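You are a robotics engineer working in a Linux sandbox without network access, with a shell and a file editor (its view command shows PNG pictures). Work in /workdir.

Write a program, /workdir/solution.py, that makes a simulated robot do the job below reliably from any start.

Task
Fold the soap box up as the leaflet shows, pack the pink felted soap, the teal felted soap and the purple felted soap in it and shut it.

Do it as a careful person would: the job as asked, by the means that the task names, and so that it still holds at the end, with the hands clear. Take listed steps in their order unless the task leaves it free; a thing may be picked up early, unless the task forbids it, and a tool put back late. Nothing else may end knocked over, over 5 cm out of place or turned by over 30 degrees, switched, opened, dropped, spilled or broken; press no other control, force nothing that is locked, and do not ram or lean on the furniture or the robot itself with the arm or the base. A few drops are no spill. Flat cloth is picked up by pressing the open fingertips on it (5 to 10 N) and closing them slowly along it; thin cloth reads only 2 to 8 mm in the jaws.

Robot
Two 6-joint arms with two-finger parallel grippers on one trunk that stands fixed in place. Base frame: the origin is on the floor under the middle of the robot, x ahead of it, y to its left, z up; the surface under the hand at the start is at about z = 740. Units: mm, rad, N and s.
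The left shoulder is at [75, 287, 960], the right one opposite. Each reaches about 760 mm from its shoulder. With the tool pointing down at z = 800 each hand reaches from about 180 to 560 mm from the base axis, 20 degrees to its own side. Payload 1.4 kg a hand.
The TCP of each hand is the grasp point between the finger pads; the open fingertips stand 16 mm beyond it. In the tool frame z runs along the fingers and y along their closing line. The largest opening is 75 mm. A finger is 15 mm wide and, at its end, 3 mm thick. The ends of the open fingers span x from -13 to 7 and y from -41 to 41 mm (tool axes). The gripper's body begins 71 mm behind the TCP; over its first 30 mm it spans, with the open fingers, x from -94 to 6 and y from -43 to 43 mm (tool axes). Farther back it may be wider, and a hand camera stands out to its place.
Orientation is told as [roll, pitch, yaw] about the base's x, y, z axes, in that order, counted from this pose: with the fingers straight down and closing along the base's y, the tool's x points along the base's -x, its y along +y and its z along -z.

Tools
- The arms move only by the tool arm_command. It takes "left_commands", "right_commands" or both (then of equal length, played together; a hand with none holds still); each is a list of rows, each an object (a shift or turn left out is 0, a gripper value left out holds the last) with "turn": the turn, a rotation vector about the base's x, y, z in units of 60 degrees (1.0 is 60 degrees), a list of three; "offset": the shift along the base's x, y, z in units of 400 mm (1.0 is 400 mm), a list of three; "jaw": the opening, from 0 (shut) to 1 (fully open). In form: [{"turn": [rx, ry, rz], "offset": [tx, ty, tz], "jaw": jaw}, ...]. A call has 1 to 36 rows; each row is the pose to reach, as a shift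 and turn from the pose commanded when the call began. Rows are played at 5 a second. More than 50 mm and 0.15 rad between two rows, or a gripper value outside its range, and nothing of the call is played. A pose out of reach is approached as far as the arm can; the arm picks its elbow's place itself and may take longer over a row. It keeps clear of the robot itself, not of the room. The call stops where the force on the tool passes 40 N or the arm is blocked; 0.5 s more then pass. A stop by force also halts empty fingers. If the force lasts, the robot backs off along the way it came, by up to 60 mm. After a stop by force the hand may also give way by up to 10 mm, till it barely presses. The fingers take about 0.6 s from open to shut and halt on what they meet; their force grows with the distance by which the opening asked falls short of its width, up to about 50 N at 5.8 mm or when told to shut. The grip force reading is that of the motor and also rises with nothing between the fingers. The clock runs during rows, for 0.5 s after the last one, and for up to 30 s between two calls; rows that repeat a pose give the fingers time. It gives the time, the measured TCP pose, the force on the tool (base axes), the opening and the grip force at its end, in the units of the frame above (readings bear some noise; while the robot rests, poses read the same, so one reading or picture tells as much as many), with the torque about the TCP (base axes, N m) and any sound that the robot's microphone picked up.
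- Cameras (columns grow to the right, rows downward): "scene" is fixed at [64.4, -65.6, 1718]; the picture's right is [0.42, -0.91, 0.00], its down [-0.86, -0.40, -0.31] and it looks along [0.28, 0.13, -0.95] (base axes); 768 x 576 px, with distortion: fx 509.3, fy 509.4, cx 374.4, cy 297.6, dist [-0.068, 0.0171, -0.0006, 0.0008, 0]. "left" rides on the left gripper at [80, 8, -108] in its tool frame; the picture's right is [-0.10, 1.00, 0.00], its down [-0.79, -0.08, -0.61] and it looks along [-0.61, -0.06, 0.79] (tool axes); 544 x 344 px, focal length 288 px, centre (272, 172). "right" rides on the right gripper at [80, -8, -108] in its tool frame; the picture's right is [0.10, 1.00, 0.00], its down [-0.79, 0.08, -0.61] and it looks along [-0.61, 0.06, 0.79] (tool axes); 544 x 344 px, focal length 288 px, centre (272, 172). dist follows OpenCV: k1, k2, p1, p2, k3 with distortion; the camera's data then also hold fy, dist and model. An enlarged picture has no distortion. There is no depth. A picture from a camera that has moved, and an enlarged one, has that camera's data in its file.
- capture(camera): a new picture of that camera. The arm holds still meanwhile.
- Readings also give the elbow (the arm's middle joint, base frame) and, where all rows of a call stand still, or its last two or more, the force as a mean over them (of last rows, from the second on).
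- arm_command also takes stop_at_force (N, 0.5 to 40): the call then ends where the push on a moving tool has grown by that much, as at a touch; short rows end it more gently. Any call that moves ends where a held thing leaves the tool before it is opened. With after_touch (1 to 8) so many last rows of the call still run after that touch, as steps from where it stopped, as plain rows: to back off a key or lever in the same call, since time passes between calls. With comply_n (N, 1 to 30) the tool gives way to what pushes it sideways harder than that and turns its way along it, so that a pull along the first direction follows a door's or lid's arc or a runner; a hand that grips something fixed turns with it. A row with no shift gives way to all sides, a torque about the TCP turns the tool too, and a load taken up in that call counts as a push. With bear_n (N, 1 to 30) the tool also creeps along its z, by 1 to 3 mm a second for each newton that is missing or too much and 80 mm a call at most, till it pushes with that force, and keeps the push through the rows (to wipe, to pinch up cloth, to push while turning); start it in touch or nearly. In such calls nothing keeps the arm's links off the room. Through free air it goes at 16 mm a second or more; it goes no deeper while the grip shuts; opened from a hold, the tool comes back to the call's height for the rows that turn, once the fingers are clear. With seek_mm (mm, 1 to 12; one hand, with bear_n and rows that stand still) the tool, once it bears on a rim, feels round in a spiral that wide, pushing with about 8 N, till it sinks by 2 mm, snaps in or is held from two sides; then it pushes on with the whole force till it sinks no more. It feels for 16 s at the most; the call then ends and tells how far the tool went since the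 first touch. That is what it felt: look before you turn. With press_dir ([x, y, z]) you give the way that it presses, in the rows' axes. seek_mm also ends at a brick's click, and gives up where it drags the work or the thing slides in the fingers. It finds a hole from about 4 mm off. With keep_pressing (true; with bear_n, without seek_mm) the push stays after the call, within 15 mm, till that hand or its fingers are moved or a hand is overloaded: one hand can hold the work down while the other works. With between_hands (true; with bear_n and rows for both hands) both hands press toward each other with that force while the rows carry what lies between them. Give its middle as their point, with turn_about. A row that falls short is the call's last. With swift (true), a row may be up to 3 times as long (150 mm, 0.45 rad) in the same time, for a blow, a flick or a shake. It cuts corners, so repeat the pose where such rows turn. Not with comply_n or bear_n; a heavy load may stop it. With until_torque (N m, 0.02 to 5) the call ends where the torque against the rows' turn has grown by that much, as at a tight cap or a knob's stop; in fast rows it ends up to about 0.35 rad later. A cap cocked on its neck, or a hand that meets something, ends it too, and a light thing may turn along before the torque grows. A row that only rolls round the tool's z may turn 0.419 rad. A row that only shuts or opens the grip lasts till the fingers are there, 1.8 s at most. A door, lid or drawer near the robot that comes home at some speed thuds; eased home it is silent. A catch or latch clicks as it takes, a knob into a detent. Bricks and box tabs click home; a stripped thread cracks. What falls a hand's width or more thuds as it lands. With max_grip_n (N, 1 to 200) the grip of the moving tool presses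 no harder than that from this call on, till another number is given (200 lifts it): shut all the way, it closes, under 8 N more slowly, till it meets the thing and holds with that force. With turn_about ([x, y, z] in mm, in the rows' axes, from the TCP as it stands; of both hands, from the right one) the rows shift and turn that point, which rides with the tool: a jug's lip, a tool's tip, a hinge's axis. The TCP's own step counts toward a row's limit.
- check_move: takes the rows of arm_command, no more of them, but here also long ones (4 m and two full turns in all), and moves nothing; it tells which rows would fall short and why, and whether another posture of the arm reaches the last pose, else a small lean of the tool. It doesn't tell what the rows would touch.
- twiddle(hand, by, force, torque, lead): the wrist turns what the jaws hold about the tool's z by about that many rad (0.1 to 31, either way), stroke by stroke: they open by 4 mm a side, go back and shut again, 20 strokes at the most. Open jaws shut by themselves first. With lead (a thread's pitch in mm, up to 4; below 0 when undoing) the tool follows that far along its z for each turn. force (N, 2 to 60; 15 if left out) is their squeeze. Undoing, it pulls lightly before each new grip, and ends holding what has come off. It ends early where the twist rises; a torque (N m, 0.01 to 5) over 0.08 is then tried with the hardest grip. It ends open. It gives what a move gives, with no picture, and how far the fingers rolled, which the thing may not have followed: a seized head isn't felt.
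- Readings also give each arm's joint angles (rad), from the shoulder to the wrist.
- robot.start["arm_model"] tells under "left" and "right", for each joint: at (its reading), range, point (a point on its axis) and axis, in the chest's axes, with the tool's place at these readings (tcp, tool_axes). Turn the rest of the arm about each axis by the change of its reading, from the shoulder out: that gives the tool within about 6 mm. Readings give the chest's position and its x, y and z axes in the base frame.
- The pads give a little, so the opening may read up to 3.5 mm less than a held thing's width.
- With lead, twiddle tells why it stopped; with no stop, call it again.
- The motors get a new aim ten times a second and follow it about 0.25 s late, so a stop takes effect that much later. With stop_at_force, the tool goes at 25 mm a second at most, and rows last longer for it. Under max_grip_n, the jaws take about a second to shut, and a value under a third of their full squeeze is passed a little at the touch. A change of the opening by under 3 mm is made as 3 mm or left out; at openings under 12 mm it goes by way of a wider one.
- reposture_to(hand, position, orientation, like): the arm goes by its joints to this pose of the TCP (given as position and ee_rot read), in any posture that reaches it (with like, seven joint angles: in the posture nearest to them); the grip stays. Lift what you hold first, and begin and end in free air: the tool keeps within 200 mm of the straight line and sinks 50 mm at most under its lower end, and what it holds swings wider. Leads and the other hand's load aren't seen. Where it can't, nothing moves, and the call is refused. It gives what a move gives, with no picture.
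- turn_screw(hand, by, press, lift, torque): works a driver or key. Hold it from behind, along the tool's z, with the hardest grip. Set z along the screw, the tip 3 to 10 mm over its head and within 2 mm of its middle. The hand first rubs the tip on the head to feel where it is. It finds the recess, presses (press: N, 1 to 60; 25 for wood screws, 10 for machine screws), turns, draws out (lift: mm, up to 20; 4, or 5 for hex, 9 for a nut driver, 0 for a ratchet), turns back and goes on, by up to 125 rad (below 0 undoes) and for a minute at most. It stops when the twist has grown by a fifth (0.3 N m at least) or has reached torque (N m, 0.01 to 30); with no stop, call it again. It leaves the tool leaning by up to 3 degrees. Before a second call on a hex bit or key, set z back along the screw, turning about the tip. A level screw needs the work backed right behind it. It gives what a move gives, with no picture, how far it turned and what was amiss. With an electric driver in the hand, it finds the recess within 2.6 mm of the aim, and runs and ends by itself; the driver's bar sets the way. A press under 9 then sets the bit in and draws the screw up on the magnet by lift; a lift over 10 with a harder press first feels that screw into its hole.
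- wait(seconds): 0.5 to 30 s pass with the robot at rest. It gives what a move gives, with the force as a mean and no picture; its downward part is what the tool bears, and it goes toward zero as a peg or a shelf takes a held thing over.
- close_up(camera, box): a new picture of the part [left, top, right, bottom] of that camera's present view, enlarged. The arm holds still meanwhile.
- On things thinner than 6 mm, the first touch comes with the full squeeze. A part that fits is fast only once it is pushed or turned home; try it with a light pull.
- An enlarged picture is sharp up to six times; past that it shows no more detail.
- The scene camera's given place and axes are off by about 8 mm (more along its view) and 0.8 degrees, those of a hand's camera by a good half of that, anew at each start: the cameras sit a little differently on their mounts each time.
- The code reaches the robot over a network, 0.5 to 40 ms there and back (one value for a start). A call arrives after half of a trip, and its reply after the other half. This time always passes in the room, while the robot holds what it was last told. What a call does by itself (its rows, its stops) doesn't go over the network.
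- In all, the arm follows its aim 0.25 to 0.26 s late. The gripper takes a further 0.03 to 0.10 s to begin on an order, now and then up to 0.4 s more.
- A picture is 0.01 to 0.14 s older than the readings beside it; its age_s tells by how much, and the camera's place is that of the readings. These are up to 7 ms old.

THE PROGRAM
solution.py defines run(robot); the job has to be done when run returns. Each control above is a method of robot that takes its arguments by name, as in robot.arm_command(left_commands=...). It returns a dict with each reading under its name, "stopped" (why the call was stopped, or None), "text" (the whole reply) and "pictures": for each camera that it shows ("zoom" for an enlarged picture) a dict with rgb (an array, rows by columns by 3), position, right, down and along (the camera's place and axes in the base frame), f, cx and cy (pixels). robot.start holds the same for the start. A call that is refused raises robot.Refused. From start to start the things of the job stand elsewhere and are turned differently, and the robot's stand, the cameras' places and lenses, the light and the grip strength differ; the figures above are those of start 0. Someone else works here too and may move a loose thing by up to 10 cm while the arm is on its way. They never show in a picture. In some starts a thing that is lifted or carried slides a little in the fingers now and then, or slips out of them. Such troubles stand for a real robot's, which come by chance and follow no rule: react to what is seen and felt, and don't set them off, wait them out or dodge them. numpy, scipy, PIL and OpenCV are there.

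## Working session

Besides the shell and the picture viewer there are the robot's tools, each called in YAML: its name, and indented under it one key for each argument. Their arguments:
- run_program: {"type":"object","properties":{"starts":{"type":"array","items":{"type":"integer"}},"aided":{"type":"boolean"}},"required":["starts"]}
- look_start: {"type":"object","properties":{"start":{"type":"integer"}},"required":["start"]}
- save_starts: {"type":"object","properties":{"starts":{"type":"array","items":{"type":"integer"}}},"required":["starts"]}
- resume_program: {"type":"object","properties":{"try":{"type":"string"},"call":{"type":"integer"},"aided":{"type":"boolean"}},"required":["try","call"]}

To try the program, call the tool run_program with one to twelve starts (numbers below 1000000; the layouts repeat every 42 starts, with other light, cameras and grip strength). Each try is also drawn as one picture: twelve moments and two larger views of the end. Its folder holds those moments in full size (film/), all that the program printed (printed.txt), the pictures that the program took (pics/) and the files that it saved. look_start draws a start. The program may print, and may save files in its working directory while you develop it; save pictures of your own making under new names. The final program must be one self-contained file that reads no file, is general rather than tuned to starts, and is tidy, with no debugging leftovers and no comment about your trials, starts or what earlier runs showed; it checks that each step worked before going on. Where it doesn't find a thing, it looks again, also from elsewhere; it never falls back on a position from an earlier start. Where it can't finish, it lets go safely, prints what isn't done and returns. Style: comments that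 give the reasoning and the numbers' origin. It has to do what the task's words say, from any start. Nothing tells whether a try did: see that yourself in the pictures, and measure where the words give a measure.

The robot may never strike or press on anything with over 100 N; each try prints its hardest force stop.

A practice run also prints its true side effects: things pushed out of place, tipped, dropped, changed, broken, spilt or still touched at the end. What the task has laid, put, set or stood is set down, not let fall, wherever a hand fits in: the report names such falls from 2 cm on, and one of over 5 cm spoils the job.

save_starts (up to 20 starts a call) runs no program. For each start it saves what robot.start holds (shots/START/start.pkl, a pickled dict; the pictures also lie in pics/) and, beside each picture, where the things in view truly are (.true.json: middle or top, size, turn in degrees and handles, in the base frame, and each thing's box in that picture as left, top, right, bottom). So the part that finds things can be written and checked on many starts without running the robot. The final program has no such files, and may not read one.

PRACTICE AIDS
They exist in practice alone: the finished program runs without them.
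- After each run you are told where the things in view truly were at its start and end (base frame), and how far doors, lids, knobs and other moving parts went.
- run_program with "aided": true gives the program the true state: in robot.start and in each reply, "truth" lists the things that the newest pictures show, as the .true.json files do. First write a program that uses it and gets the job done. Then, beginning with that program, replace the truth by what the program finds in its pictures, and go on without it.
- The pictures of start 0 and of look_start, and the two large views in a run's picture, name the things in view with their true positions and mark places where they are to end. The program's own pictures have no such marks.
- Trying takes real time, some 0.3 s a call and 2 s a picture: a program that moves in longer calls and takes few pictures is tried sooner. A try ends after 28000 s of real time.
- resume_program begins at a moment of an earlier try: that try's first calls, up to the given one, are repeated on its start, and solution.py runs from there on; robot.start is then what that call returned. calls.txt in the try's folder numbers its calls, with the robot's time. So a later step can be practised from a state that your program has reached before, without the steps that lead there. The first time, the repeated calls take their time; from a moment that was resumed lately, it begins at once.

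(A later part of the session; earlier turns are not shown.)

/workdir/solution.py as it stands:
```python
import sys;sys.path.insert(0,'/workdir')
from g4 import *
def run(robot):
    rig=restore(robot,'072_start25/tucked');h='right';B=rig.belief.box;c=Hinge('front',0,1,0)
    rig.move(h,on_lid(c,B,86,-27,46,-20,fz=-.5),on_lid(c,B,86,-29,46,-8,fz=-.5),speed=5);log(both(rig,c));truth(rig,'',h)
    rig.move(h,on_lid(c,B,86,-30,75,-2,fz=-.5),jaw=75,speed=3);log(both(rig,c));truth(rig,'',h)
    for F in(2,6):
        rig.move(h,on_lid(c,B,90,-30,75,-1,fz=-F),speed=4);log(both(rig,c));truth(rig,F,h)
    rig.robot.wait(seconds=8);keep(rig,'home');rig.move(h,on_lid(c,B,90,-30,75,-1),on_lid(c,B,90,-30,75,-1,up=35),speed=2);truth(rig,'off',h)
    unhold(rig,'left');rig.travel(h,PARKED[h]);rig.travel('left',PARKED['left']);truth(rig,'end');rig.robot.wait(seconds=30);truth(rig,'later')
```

```bash
cd /workdir && ls -la . src && wc -l src/*.py && cat build.py && cat logs.sh
```

```text
.:
total 496
drwxr-xr-x 10 agent agent  4096 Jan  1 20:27 .
drwxr-xr-x 22 root  root   4096 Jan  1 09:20 ..
drwxr-xr-x  2 agent agent  4096 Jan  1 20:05 __pycache__
-rw-r--r--  1 agent agent   445 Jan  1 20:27 build.py
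-rw-r--r--  1 agent agent  1834 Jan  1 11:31 card.py
-rw-r--r--  1 agent agent 48363 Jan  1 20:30 core.py
-rw-r--r--  1 agent agent 41658 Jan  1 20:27 core_old.py
-rw-r--r--  1 agent agent  3864 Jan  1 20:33 dev.py
-rw-r--r--  1 agent agent  5644 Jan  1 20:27 dev_old.py
-rw-r--r--  1 agent agent   979 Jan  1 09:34 e1.py
-rw-r--r--  1 agent agent  1441 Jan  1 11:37 e10.py
-rw-r--r--  1 agent agent  1739 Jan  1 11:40 e11.py
-rw-r--r--  1 agent agent  1532 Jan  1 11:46 e12.py
-rw-r--r--  1 agent agent   780 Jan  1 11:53 e13.py
-rw-r--r--  1 agent agent  2054 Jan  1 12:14 e14.py
-rw-r--r--  1 agent agent  1632 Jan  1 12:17 e15.py
-rw-r--r--  1 agent agent  1299 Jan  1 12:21 e16.py
-rw-r--r--  1 agent agent  1559 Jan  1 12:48 e17.py
-rw-r--r--  1 agent agent  3047 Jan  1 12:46 e18.py
-rw-r--r--  1 agent agent  3635 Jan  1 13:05 e19.py
-rw-r--r--  1 agent agent   954 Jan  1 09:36 e2.py
-rw-r--r--  1 agent agent  1477 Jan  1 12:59 e20.py
-rw-r--r--  1 agent agent   901 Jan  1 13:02 e21.py
-rw-r--r--  1 agent agent  3077 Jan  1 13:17 e22.py
-rw-r--r--  1 agent agent   815 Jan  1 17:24 e23.py
-rw-r--r--  1 agent agent   325 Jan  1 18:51 e24.py
-rw-r--r--  1 agent agent  1088 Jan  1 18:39 e25.py
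-rw-r--r--  1 agent agent  1470 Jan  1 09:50 e3.py
-rw-r--r--  1 agent agent   667 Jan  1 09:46 e4.py
-rw-r--r--  1 agent agent  1900 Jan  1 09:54 e5.py
-rw-r--r--  1 agent agent  1713 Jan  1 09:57 e6.py
-rw-r--r--  1 agent agent  1583 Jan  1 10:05 e7.py
-rw-r--r--  1 agent agent  2046 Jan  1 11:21 e8.py
-rw-r--r--  1 agent agent  1684 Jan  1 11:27 e9.py
-rw-r--r--  1 agent agent  5950 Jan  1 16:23 f1.py
-rw-r--r--  1 agent agent  6423 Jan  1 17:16 f2.py
-rw-r--r--  1 agent agent 48341 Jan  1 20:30 final.py
-rw-r--r--  1 agent agent  2996 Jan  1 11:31 fit0.py
-rw-r--r--  1 agent agent   521 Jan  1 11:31 fit1.py
-rw-r--r--  1 agent agent  1343 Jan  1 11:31 fit2.py
-rw-r--r--  1 agent agent  7450 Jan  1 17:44 g1.py
-rw-r--r--  1 agent agent  5519 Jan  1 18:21 g2.py
-rw-r--r--  1 agent agent  6169 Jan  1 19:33 g3.py
-rw-r--r--  1 agent agent  7246 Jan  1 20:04 g4.py
-rw-r--r--  1 agent agent  1230 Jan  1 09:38 k0.py
-rw-r--r--  1 agent agent   954 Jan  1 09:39 k1.py
-rw-r--r--  1 agent agent   741 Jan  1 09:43 k2.py
-rw-r--r--  1 agent agent  1004 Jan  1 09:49 k3.py
-rw-r--r--  1 agent agent   462 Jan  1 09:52 k4.py
-rw-r--r--  1 agent agent  3075 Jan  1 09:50 kin.py
-rwxr-xr-x  1 agent agent   155 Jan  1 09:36 last.sh
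-rw-r--r--  1 agent agent   599 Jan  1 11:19 lay.py
-rw-r--r--  1 agent agent  3063 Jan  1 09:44 lib0.py
-rw-r--r--  1 agent agent  4110 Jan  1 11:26 lib1.py
-rwxr-xr-x  1 agent agent   312 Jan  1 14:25 logs.sh
-rw-r--r--  1 agent agent   922 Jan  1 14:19 mont.py
-rw-r--r--  1 agent agent  1005 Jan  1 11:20 p1.py
drwxr-xr-x  2 agent agent  4096 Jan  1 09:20 pics
drwxr-xr-x 76 agent agent  4096 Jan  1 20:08 runs
drwxr-xr-x 44 agent agent  4096 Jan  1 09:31 shots
-rw-r--r--  1 agent agent   782 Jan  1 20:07 solution.py
drwxr-xr-x  2 agent agent  4096 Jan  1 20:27 src
drwxr-xr-x  2 agent agent  4096 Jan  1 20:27 src_old
drwxr-xr-x  3 agent agent  4096 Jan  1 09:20 start0
-rw-r--r--  1 agent agent   666 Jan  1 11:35 t1.py
-rw-r--r--  1 agent agent   515 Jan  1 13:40 t10.py
-rw-r--r--  1 agent agent   484 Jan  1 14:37 t11.py
-rw-r--r--  1 agent agent   270 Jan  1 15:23 t12.py
-rw-r--r--  1 agent agent   549 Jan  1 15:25 t13.py
-rw-r--r--  1 agent agent   374 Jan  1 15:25 t14.py
-rw-r--r--  1 agent agent   905 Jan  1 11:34 t2.py
-rw-r--r--  1 agent agent   699 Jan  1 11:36 t3.py
-rw-r--r--  1 agent agent   837 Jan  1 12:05 t4.py
-rw-r--r--  1 agent agent   416 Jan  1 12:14 t5.py
-rw-r--r--  1 agent agent  1207 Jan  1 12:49 t6.py
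-rw-r--r--  1 agent agent   613 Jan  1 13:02 t7.py
-rw-r--r--  1 agent agent   832 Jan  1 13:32 t8.py
-rw-r--r--  1 agent agent   634 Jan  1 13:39 t9.py
drwxr-xr-x  2 agent agent  4096 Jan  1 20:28 tmp
-rw-r--r--  1 agent agent   927 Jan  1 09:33 util.py
-rw-r--r--  1 agent agent   652 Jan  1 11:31 v1.py
-rw-r--r--  1 agent agent   792 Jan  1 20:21 v2.py

src:
total 76
drwxr-xr-x  2 agent agent  4096 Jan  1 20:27 .
drwxr-xr-x 10 agent agent  4096 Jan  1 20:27 ..
-rw-r--r--  1 agent agent  7933 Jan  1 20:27 a_geom.py
-rw-r--r--  1 agent agent 17192 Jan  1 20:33 b_see.py
-rw-r--r--  1 agent agent  5303 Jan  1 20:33 c_find.py
-rw-r--r--  1 agent agent 17316 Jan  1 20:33 d_move.py
-rw-r--r--  1 agent agent  8439 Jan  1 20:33 e_plan.py
  227 src/a_geom.py
  331 src/b_see.py
  109 src/c_find.py
  367 src/d_move.py
  178 src/e_plan.py
 1212 total
import glob,sys,re
src=''.join(open(f).read() for f in sorted(glob.glob('/workdir/src/[a-z]_*.py')))
open('/workdir/core.py','w').write(src)
clean=''.join(l for l in src.splitlines(True) if not l.rstrip().endswith('#D'))
open('/workdir/final.py','w').write(clean)
if 'dev' in sys.argv: open('/workdir/solution.py','w').write("import sys;sys.path.insert(0,'/workdir')\n"+src)
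if 'final' in sys.argv: open('/workdir/solution.py','w').write(clean)
#!/bin/bash
# logs.sh N [width] [grep -v pattern]
cd /workdir; for d in $(ls -d runs/* | sort -t/ -k2 -n | tail -${1:-1}); do echo "== $d"; grep -v -E "${3:-^err}" $d/log.txt | sed "s/ the commanded pose is now the measured one//; s/np.float64//g" | cut -c1-${2:-170}; tail -4 $d/printed.txt | cut -c1-200; done
```

```bash
cd /workdir && cat src/a_geom.py src/b_see.py
```

```text
"""Folds the soap box as its leaflet shows, packs the three soaps and shuts it.

The card's outline is fitted to every picture. That tells where the box lies and how far each crease
is folded, and it calibrates the arms and cameras. A crease keeps about 0.63 of the angle at which it
was held for some seconds, less 5 degrees, so every panel is bent well past its place.
"""
import functools
import itertools
import re
from collections import namedtuple

import cv2
import numpy as np
from scipy.ndimage import gaussian_filter, map_coordinates, maximum_filter1d
from scipy.spatial.distance import cdist
from scipy.spatial.transform import Rotation
from dev import *  #D

HANDS = ("left", "right")
TABLE = 740.0
EX, EY, EZ = np.eye(3)


class GiveUp(Exception):
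    """A step has failed and cannot be repaired."""


class Mishap(Exception):
    """Something went otherwise than planned: back off, look again and repeat the step."""


def vec(*x):
    return np.array(x, float)


def unit(x):
    return np.asarray(x, float) / np.linalg.norm(x)


def sin(deg):
    return np.sin(np.radians(deg))


def cos(deg):
    return np.cos(np.radians(deg))


def rot(rotvec):
    return cv2.Rodrigues(np.asarray(rotvec, float))[0]


def turn(axis, deg):
    return rot(np.asarray(axis, float) * np.radians(deg))


def rotvec(R):
    return Rotation.from_matrix(R).as_rotvec()


def aim(along, closing):
    """Tool axes for fingers that point `along` and close as near to `closing` as that allows."""
    z = unit(along)
    y = unit(closing - z * (z @ closing))
    return np.c_[np.cross(y, z), y, z]


# ---------------------------------------------------------------- the arms
# Link lengths and ranges are those of robot.start["arm_model"], without its locked third joint.

SIDE = {"left": -1, "right": 1}
DOWN = np.diag([-1.0, 1, -1])
Q_MIN = vec(-2.583, -1.536, 0.035, -1.536, 0.035, -2.059)
Q_MAX = vec(3.019, 2.059, 3.054, 1.536, 3.107, 2.059)
Q_SQUARE = vec(0, 0, np.pi / 2, np.pi / 2, np.pi / 2, 0)
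WRIST_TO_TCP = vec(44, 0, 166.3)


def shoulder(hand):
    return vec(60, -300 * SIDE[hand], 960)


def links(hand, q):
    """Place and axes of the six links; the last is the tool."""
    s, d = SIDE[hand], q - Q_SQUARE
    R1 = rot(EZ * s * d[0])
    R2 = R1 @ rot(EY * d[1])
    R3 = R2 @ rot(EY * d[2])
    R4 = R3 @ rot(EY * d[3])
    R5 = R4 @ rot(-EX * s * d[4])
    R6 = R5 @ rot(-EZ * s * d[5]) @ DOWN
    p1 = shoulder(hand)
    p2 = p1 + R1 @ [20, 0, 0]
    p3 = p2 + R2 @ [0, 0, 264]
    p4 = p3 + R3 @ [245, 0, 60]
    p5 = p4 + R4 @ [0, 0, -74]
    return [(p1, R1), (p2, R2), (p3, R3), (p4, R4), (p5, R5), (p5 + R6 @ WRIST_TO_TCP, R6)]


def forward(hand, q):
    return links(hand, q)[5]


def inverse(hand, p, R):
    """Joint angles (elbow up) for a tool pose, or None beyond the arm's length."""
    s = SIDE[hand]
    w = p - R @ WRIST_TO_TCP - shoulder(hand)
    swing = np.arctan2(w[1], w[0])
    Q = rot(-EZ * swing) @ R @ DOWN
    pitch = np.arctan2(Q[0, 2], Q[2, 2])
    x = np.hypot(w[0], w[1]) - 20 + 74 * np.sin(pitch)
    z = w[2] + 74 * np.cos(pitch)
    k = (264 ** 2 + x * x + z * z - 245 ** 2 - 60 ** 2) / (2 * 264 * np.hypot(x, z))
    if abs(k) > 1:
        return None
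    upper = np.arctan2(x, z) - np.arccos(k)
    fore = np.arctan2(x - 264 * np.sin(upper), z - 264 * np.cos(upper)) - np.arctan2(245, 60)
    lean, roll = np.arcsin(np.clip(-Q[1, 2], -1, 1)), np.arctan2(Q[1, 0], Q[1, 1])
    return Q_SQUARE + [s * swing, upper, fore - upper, pitch - fore, -s * lean, -s * roll]


def joint_room(q):
    """Radians to the nearest end of a joint's range."""
    return -1.0 if q is None else min((q - Q_MIN).min(), (Q_MAX - q).min())


def jacobian(hand, q, point):
    """Motion (mm, rad) of a point that rides with the tool, for each radian of each joint."""
    L, s = links(hand, q), SIDE[hand]
    axes = np.array([s * L[0][1][:, 2], L[1][1][:, 1], L[2][1][:, 1], L[3][1][:, 1],
                     -s * L[4][1][:, 0], -s * L[4][1][:, 2]])
    pivots = np.array([L[i][0] for i in (0, 1, 2, 3, 4, 4)])
    return np.c_[np.cross(axes, point - pivots), axes].T


# ---------------------------------------------------------------- the blank
# Box frame: origin under the middle of the base, u (x) to the far side wall, v (y) to the lid.
# The outline was measured in enlarged pictures of the flat blank.

CARD = 2.7
HALF = 86.5
WALL = 47.0


def mirrored(outline):
    return [(-u, v) for u, v in outline[::-1]]


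def symmetric(half):
    return half + mirrored(half)


# name: parent, a point on the crease, the crease's axis (folding up is positive), outline
PANELS = {
    "base": (None, None, None, symmetric([(HALF, -HALF), (HALF, HALF)])),
    "front": ("base", (0, -HALF), (-1, 0), symmetric([(88, -133.5), (88, -HALF)])),
    "top": ("front", (0, -133.5), (-1, 0), symmetric([(84, -140.5), (84, -133.5)])),
    "inner": ("top", (0, -140.5), (-1, 0),
              symmetric([(31, -185), (32, -188), (63, -188), (64, -185), (80.6, -185), (83.8, -140.5)])),
    "back": ("base", (0, HALF), (1, 0), symmetric([(86, HALF), (86, 133.5)])),
    "lid": ("back", (0, 133.5), (1, 0), symmetric([(82, 133.5), (82, 295.5), (76.5, 297)])),
    "flap": ("lid", (0, 297), (1, 0), symmetric([(76.5, 297), (65.5, 334)])),
}
for _name, _s in (("far", 1), ("near", -1)):
    _own = (lambda outline: outline) if _s > 0 else mirrored
    PANELS[_name] = ("base", (HALF * _s, 0), (0, -_s),
                     _own([(HALF, -83.2), (133.4, -83.2), (133.4, 83.2), (HALF, 83.2)]))
    PANELS[_name + " front ear"] = (_name, (0, -83.2), (-1, 0), _own(
        [(89.3, -83.2), (89.3, -142.9), (121.4, -142.9), (131.4, -122.5), (131.4, -83.2)]))
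    PANELS[_name + " back ear"] = (_name, (0, 83.2), (1, 0), _own(
        [(89.3, 83.2), (131.4, 83.2), (131.4, 117.5), (121, 137.1), (89.3, 137.1)]))
    PANELS[_name + " wing"] = ("lid", (82 * _s, 0), (0, -_s), _own(
        [(82, 138.4), (90.5, 140.4), (99, 146.3), (106.2, 154.6), (112.9, 166), (120.7, 182),
         (120.7, 273.3), (82, 288.5)]))
SLOTS = [[(29, -81.7), (29, -77.7), (66, -77.7), (66, -81.7)]]
SLOTS.append(mirrored(SLOTS[0]))
NAMES = list(PANELS)


def lineage(name):
    """The creases between the base and a panel."""
    return [] if name == "base" else lineage(PANELS[name][0]) + [name]


def inside(outline, x):
    """Which of the points x lie in the polygon."""
    a = np.asarray(outline, float)
    b = np.roll(a, -1, 0)
    u, v = x[:, :1], x[:, 1:2]
    rise = np.where(b[:, 1] == a[:, 1], 1e-9, b[:, 1] - a[:, 1])
    crossed = ((a[:, 1] > v) != (b[:, 1] > v)) & (u < a[:, 0] + (v - a[:, 1]) * (b[:, 0] - a[:, 0]) / rise)
    return crossed.sum(1) % 2 == 1


class Box:
    """Where the blank lies and how far each crease is folded (degrees)."""

    def __init__(self, xy, yaw, angles=None):
        self.xy, self.yaw = vec(*xy), float(yaw)
        self.angles = dict.fromkeys(NAMES[1:], 0.0) | (angles or {})

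    def changed(self, angles=None):
        return Box(self.xy, self.yaw, self.angles | (angles or {}))

    @property
    def R(self):
        return turn(EZ, self.yaw)

    def world(self, x):
        return np.asarray(x, float) @ self.R.T + [*self.xy, TABLE]

    def local(self, x):
        return (np.asarray(x, float) - [*self.xy, TABLE]) @ self.R

    def placed(self):
        """For each panel, the turn and shift that take its flat coordinates into the base frame."""
        out = {"base": (self.R, vec(*self.xy, TABLE))}
        for name in NAMES[1:]:
            parent, point, axis, _ = PANELS[name]
            R, pivot = turn([*axis, 0], self.angles[name]), vec(*point, CARD / 2)
            Rp, tp = out[parent]
            out[name] = Rp @ R, Rp @ (pivot - R @ pivot) + tp
        return out

    def point(self, name, u, v):
        """Box coordinates of the point of a panel that lay at u, v in the flat blank."""
        R, t = self.placed()[name]
        return self.local(R @ [u, v, CARD / 2] + t)


# ---------------------------------------------------------------- seeing the card

def edge_samples(step=3.0):
    """Points along the panels' borders: panel, place, outward normal and, on a crease, its name."""
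    rows = []
    for name, outline in [(n, PANELS[n][3]) for n in NAMES] + [("base", s) for s in SLOTS]:
        corners = np.array(outline, float)
        for a, b in zip(corners, np.roll(corners, -1, 0)):
            length = np.linalg.norm(b - a)
            along = (b - a) / length
            normal = vec(along[1], -along[0])
            for s in np.arange(2, length - 1.9, step):
                x = a + along * s
                met = [n for n in NAMES if outline not in SLOTS and inside(PANELS[n][3], (x + normal * 0.4)[None])[0]]
                crease = 0 if not met else NAMES.index(name if PANELS[name][0] == met[0] else met[0])
                rows.append([NAMES.index(name), *x, *normal, crease])
    rows = np.array(rows)
    return rows[:, 0].astype(int), rows[:, 1:3], rows[:, 3:5], rows[:, 5].astype(int)


EDGE_PANEL, EDGE_AT, EDGE_OUT, EDGE_CREASE = edge_samples()
MOVES_WITH = {n: np.array([n in lineage(m) for m in NAMES]) for n in NAMES[1:]}


# The unknowns: the box's x, y and yaw; for each arm six joint offsets and its camera's shift and
# turn on the mount; the same shift and turn for the scene camera.
ERRORS = {"left": slice(3, 15), "right": slice(15, 27), "scene": slice(27, 33)}
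UNKNOWNS = 33


def white_balance(picture):
    """Gains that give the bench the green that it has in neutral light."""
    rgb = np.asarray(picture["rgb"], np.float32)
    green = rgb[..., 1] - rgb[..., 0] > 0.05 * (rgb[..., 0] + rgb[..., 1] + 8)
    return vec(92, 113, 100) / np.median(rgb[green], 0) if green.mean() > 0.05 else np.ones(3)


class View:
    """A picture and its camera: "scene", or a hand's with the joint readings q."""

    def __init__(self, picture, camera, gains, q=None, flex=0):
        self.camera, self.q = camera, None if q is None else q + flex
        self.rgb = gaussian_filter((picture["rgb"] * gains).astype(np.float32), (0.7, 0.7, 0))
        self.covered = np.zeros(self.rgb.shape[:2], np.uint8)
        self.focal = vec(picture["f"], picture.get("fy", picture["f"]))
        self.centre = vec(picture["cx"], picture["cy"])
        self.dist = picture.get("dist")
        u, _, vt = np.linalg.svd(np.array([picture["right"], picture["down"], picture["along"]], float).T)
        self.p, self.R = vec(*picture["position"]), u @ vt
        p, R = (np.zeros(3), np.eye(3)) if q is None else forward(camera, q)
        self.mount = R.T @ (self.p - p), R.T @ self.R
        # Red less green is above zero on card and below on the table, in light and in shade.
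        self.tan = self.rgb[..., 0] - self.rgb[..., 1]
        self.light = self.rgb[..., 0] + self.rgb[..., 1] + 8

    def correct(self, state, jitter=np.zeros(6)):
        """Puts the camera where the known errors have it; returns how it moves with each of them."""
        errors = state[ERRORS[self.camera]]
        p, R = (np.zeros(3), np.eye(3)) if self.q is None else forward(self.camera, self.q + errors[:6])
        self.p = p + R @ (self.mount[0] + errors[-6:-3]) + jitter[:3]
        self.R = rot(jitter[3:]) @ R @ rot(errors[-3:]) @ self.mount[1]
        on_mount = np.kron(np.eye(2), R)
        return on_mount if self.q is None else np.c_[jacobian(self.camera, self.q, self.p), on_mount]

    def project(self, x):
        c = (x - self.p) @ self.R
        n = c[..., :2] / np.maximum(c[..., 2:], 10)
        if self.dist is not None:
            k1, k2, p1, p2, k3 = self.dist
            a, b = n[..., 0], n[..., 1]
            r = np.minimum(a * a + b * b, 1.5)
            gain = 1 + k1 * r + k2 * r * r + k3 * r ** 3
            n = np.stack([a * gain + 2 * p1 * a * b + p2 * (r + 2 * a * a),
                          b * gain + p1 * (r + 2 * b * b) + 2 * p2 * a * b], -1)
        return self.centre + self.focal * n

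    def sample(self, image, px):
        return map_coordinates(image, [px[..., 1], px[..., 0]], float, order=1, cval=np.nan)

    def cover(self, spheres):
        """Marks what the arms hide."""
        self.covered[:] = 0
        depths = (spheres[:, :3] - self.p) @ self.R[:, 2]
        for px, radius, depth in zip(self.project(spheres[:, :3]), spheres[:, 3], depths):
            if depth > radius + 35 and abs(px).max() < 3000:
                cv2.circle(self.covered, (int(px[0]), int(px[1])), int(self.focal[0] * radius / depth), 1, -1)

    def shows(self, px):
        return self.sample(self.covered, px) < 0.5


def visible_edges(box, view, only=None):
    """The card's contour in a view: panel, place, pixel, outward normal and whether card lies behind."""
    placed = box.placed()
    eye = view.p
    R = np.array([placed[n][0] for n in NAMES])[EDGE_PANEL]
    t = np.array([placed[n][1] for n in NAMES])[EDGE_PANEL]
    face = R[:, :, 2]
    x = np.einsum("nij,nj->ni", R[:, :, :2], EDGE_AT) + face * CARD / 2 + t
    out = np.einsum("nij,nj->ni", R[:, :, :2], EDGE_OUT)
    # A crease only makes a contour once it is well folded.
    fold = vec(90, *(box.angles[n] for n in NAMES[1:]))[EDGE_CREASE]
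    keep = (fold > 40) & (True if only is None else only[EDGE_PANEL])
    panel, x, out, face, cut = EDGE_PANEL[keep], x[keep], out[keep], face[keep], EDGE_CREASE[keep] == 0
    # Of the two corners of a cut, the contour is the one that stands out as seen from the camera.
    facing = np.sign(((eye - x) * face).sum(1))
    open_cut = ((eye - x) * out).sum(1) > 0
    x = x + face * (facing * np.where(open_cut, -0.6, 1) * CARD / 2)[:, None]
    px = view.project(x)
    along = np.cross(face, out)
    tangent = view.project(x + along) - px
    normal = tangent[:, ::-1] * [1, -1] / (np.linalg.norm(tangent, axis=1)[:, None] + 1e-9)
    outward = ((view.project(x + out) - px) * normal).sum(1)
    normal *= np.sign(outward)[:, None]
    # Follow the ray just outside the contour: card before it hides it, card behind it backs it.
    aside = np.cross(along, x - eye)
    aside *= (np.sign((aside * out).sum(1)) / np.linalg.norm(aside, axis=1))[:, None]
    ray = x + aside * np.where(cut, 1.2, 2.5)[:, None] - eye
    reach = np.linalg.norm(ray, axis=1)
    hidden, backed = np.zeros((2, len(x)), bool)
    for i, name in enumerate(NAMES):
        Rn, tn = placed[name]
        e, d = (eye - tn) @ Rn, ray @ Rn
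        s = (CARD / 2 - e[2]) / (d[:, 2] + 1e-9)
        hit = e[:2] + d[:, :2] * s[:, None]
        met = inside(PANELS[name][3], hit) & (s > 0) & (panel != i)
        if name == "base":
            met &= ~inside(SLOTS[0], hit) & ~inside(SLOTS[1], hit)
        hidden |= met & ((s - 1) * reach < 4)
        backed |= met
    h, w = view.tan.shape
    ok = ~hidden & (px > 3).all(1) & (px < [w - 4, h - 4]).all(1) & ((x - eye) @ view.R[:, 2] > 40) & view.shows(px)
    return panel[ok], x[ok], px[ok], normal[ok], backed[ok]


def edge_strength(view, px, normal, backed, reach):
    """How much like the card's contour the picture is, in half pixels along each normal (0 to 1)."""
    offsets = np.arange(-reach - 2, reach + 2.01, 0.5)
    line = px[:, None] + normal[:, None] * offsets[:, None]
    tan, light = view.sample(view.tan, line), view.sample(view.light, line)
    hue = tan / light
    own, other = hue[:, :-8], hue[:, 8:]
    on_table = (tan[:, 2:-6] - tan[:, 6:-2]) / light[:, :-8] / 0.10 * (own > 0.03) * (other < -0.025)
    on_card = abs(np.log(light[:, 2:-6] / light[:, 6:-2])) / 0.25 * (own > 0.04) * (other > 0.04)
    return offsets[4:-4], np.nan_to_num(np.where(backed[:, None], on_card, on_table))


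def match_edges(box, view, reach, only=None):
    """Contour points and how far outward (px) the picture has them."""
    panel, x, px, normal, backed = visible_edges(box, view, only)
    offsets, strength = edge_strength(view, px, normal, backed, reach)
    rows = np.arange(len(px))
    k = (strength * (1 - 0.4 * abs(offsets) / reach))[:, 1:-1].argmax(1) + 1
    a, b, c = strength[rows, k - 1], strength[rows, k], strength[rows, k + 1]
    shift = offsets[k] + 0.5 * np.clip((a - c) / (2 * np.minimum(a - 2 * b + c, -1e-6)), -1, 1)
    ok = b > 0.3
    return panel[ok], x[ok], px[ok], normal[ok], shift[ok], backed[ok]


def agreement(box, views, only=None, reach=1.5):
    """Number of contour points that the pictures bear out, and of those that should show."""
    found = total = 0
    for view in views:
        _, _, px, normal, backed = visible_edges(box, view, only)
        if len(px):
            strength = edge_strength(view, px, normal, backed, reach)[1].max(1)
            found += (np.minimum(strength / 0.6, 1) * np.where(backed, 0.6, 1)).sum()
            total += np.where(backed, 0.6, 1).sum()
    return found, total


def finger_tips(view):
    """Pixels of the two open fingertips: the tops of the dark shapes that rise into the picture."""
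    tips = []
    for left, right in ((150, 255), (290, 395)):
        light = view.light[95:215, left:right]
        dark = (light < 0.55 * np.percentile(light, 85)) & (abs(view.tan[95:215, left:right]) < 0.07 * light + 3)
        count, labels = cv2.connectedComponents(cv2.morphologyEx(dark.astype(np.uint8), cv2.MORPH_OPEN, np.ones((3, 3))))
        finger = labels == np.bincount(labels[-1], dark[-1], count)[1:].argmax() + 1 if count > 1 else dark
        rows, columns = np.nonzero(finger)
        if not len(rows):
            return None
        top = rows <= rows.min() + 2
        column = columns[top].mean()
        # The end is where the brightness is half way from the finger's to the background's.
        down = np.arange(rows.min() - 4, rows.min() + 4.01, 0.1) + 95
        profile = view.sample(view.light, np.c_[down * 0 + column + left, down])
        tips.append([column + left, down[np.argmax(profile < (profile[0] + profile[-1]) / 2)]])
    return np.array(tips)


class Belief:
    """A Kalman filter of the unknowns, and the creases' angles."""

    def __init__(self):
        arm = np.r_[np.radians([1, 1.5, 2, 2.5, 2, 2.5]), 4.5, 3.5, 4.5, np.radians([0.5] * 3)]
        self.state = np.zeros(UNKNOWNS)
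        self.cov = np.diag(np.r_[10, 10, 0.05, arm, arm, [9] * 3, np.radians([0.9] * 3)] ** 2)
        self.angles = dict.fromkeys(NAMES[1:], 0.0)

    @property
    def box(self):
        return Box(self.state[:2], np.degrees(self.state[2]), self.angles)

    def put(self, box):
        self.state[:3], self.angles = [*box.xy, np.radians(box.yaw)], dict(box.angles)

    def copy(self):
        other = Belief()
        other.state, other.cov, other.angles = self.state.copy(), self.cov.copy(), dict(self.angles)
        return other

    def loosen(self, mm, deg):
        """The box may have moved by about this much."""
        self.cov[:3, :3] += np.diag(vec(mm, mm, np.radians(deg)) ** 2)

    def offsets(self, hand):
        return self.state[ERRORS[hand]][:6]

    def learn_mount(self, view, tips):
        """The fingertips' pixels tell how the camera really sits on the hand."""
        part = np.arange(UNKNOWNS)[ERRORS[view.camera]][6:]

        def pixels(state):
            view.correct(state)
            p, R = forward(view.camera, view.q + state[ERRORS[view.camera]][:6])
            return view.project(vec([6, -39, 15.3], [6, 39, 15.3]) @ R.T + p).ravel()

        J = np.zeros((4, UNKNOWNS))
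        start = self.state.copy()
        for _ in range(3):
            now = pixels(self.state)
            for i in part:
                J[:, i] = (pixels(self.state + np.eye(UNKNOWNS)[i] * 1e-3) - now) / 1e-3
            gain = self.cov @ J.T @ np.linalg.inv(J @ self.cov @ J.T + np.eye(4) * 0.5 ** 2)
            self.state = start + gain @ (tips.ravel() - now + J @ (self.state - start))
        self.cov -= gain @ J @ self.cov

    def fitted(self, views, folds=None, reaches=(10, 6, 4, 3, 3), jitter=1.0, only=None):
        """The belief after fitting the card's contour in the views.

        `folds` tells for some creases by how many degrees they may be off. Each view may be off by
        a further `jitter` mm and 0.15 degrees as many times: the play that joint offsets leave.
        """
        folds = folds or {}
        first = UNKNOWNS + len(folds)
        size = first + 6 * len(views)
        prior = np.zeros((size, size))
        prior[:UNKNOWNS, :UNKNOWNS] = np.linalg.inv(self.cov)
        play = np.tile(np.repeat([jitter, np.radians(0.15) * jitter], 3), len(views))
        prior[UNKNOWNS:, UNKNOWNS:] = np.diag(np.r_[np.radians(list(folds.values())), play] ** -2)
        change, new = np.zeros(size), self.copy()
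        for reach in reaches:
            box = new.box
            placed = box.placed()
            J, shifts, trust = [], [], []
            for i, view in enumerate(views):
                own = slice(first + 6 * i, first + 6 * i + 6)
                moves = view.correct(new.state, change[own])
                panel, x, px, normal, shift, backed = match_edges(box, view, reach, only)
                g = np.stack([((view.project(x + e) - px) * normal).sum(1) for e in (EX, EY, EZ)], 1)
                rows = np.zeros((len(x), size))
                rows[:, :2], rows[:, 2] = g[:, :2], np.cross(x - placed["base"][1], g)[:, 2]
                for j, name in enumerate(folds):
                    R, t = placed[name]
                    pivot, axis = R @ [*PANELS[name][1], CARD / 2] + t, R @ [*PANELS[name][2], 0]
                    rows[:, UNKNOWNS + j] = np.cross(x - pivot, g) @ axis * MOVES_WITH[name][panel]
                rows[:, own] = -np.c_[g, np.cross(x - view.p, g)]
                rows[:, ERRORS[view.camera]] = rows[:, own] @ moves
                J.append(rows)
                shifts.append(shift)
                # Neighbouring points err together: each counts as good to 1.5 px, card on card to 3 px.
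                trust.append(np.where(backed, 3.0, 1.5) ** -2)
            J, shifts, trust = np.vstack(J), np.concatenate(shifts), np.concatenate(trust)
            step = np.zeros(size)
            for scale in np.geomspace(reach, max(reach / 6, 1), 8):
                weight = trust / (1 + ((shifts - J @ step) / scale) ** 2) ** 2
                information = J.T @ (J * weight[:, None]) + prior
                step = np.linalg.solve(information, J.T @ (weight * shifts) - prior @ change)
            change += step
            new.state = self.state + change[:UNKNOWNS]
            for name, angle in zip(folds, change[UNKNOWNS:first]):
                new.angles[name] = self.angles[name] + np.degrees(angle)
        for i, view in enumerate(views):
            view.correct(new.state, change[first + 6 * i:first + 6 * i + 6])
        new.cov = np.linalg.inv(information)[:UNKNOWNS, :UNKNOWNS]
        return new

    def shifted_to_fit(self, views, only, mm, deg):
        """The belief with the box at the best of a grid of places, judged by the panels `only`."""
        steps = [np.linspace(-k, k, n) for k, n in ((mm, 25), (mm, 25), (np.radians(deg), 11))]
        grid = np.array(list(itertools.product(*steps)))
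        score, box = -2 * ((grid / grid.max(0)) ** 2).sum(1), self.box
        for view in views:
            view.correct(self.state)
            _, x, px, normal, backed = visible_edges(box, view, only)
            if len(x):
                g = np.stack([((view.project(x + e) - px) * normal).sum(1) for e in (EX, EY, EZ)], 1)
                shift = grid @ np.c_[g[:, :2], np.cross(x - box.world([0, 0, 0]), g)[:, 2]].T
                reach = int(min(abs(shift).max(), 70)) + 1
                strength = maximum_filter1d(np.minimum(edge_strength(view, px, normal, backed, reach)[1], 0.6), 9)
                k = np.clip(np.rint(2 * (shift + reach)).astype(int), 0, 4 * reach)
                score += strength[np.arange(len(x)), k] @ np.where(backed, 0.4, 1)
        new = self.copy()
        new.state[:3] += grid[score.argmax()]
        return new

    def best_angle(self, views, names, low, high):
        """The angle that the views bear out best for a crease, or for a chain of creases that open alike."""
        def merit(angle):
            found, total = agreement(self.box.changed(dict.fromkeys(names, angle)), views, MOVES_WITH[names[0]], 2.0)
            return found - 0.3 * total

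        for view in views:
            view.correct(self.state)
        return dict.fromkeys(names, max(np.arange(low, high + 0.1, 3), key=merit))

    def followed(self, views, ranges, mm=20, deg=5):
        """The belief after the box has moved a little and the creases in `ranges` (low, high) have changed."""
        changed = [name for chain in ranges for name in chain.split("+")]
        still = ~np.any([MOVES_WITH[name] for name in changed] + [np.zeros(len(NAMES), bool)], 0)
        new = self.shifted_to_fit(views, still, mm, deg)
        new.loosen(mm / 3, deg / 3)
        if ranges:
            rough = new.fitted(views, reaches=(6, 4, 3), only=still)
            for chain, (low, high) in ranges.items():
                rough.angles |= rough.best_angle(views, chain.split("+"), low, high)
            new.state[:3], new.angles = rough.state[:3], rough.angles
        return new.fitted(views, dict.fromkeys(changed, 4), reaches=(6, 4, 3, 3))
```

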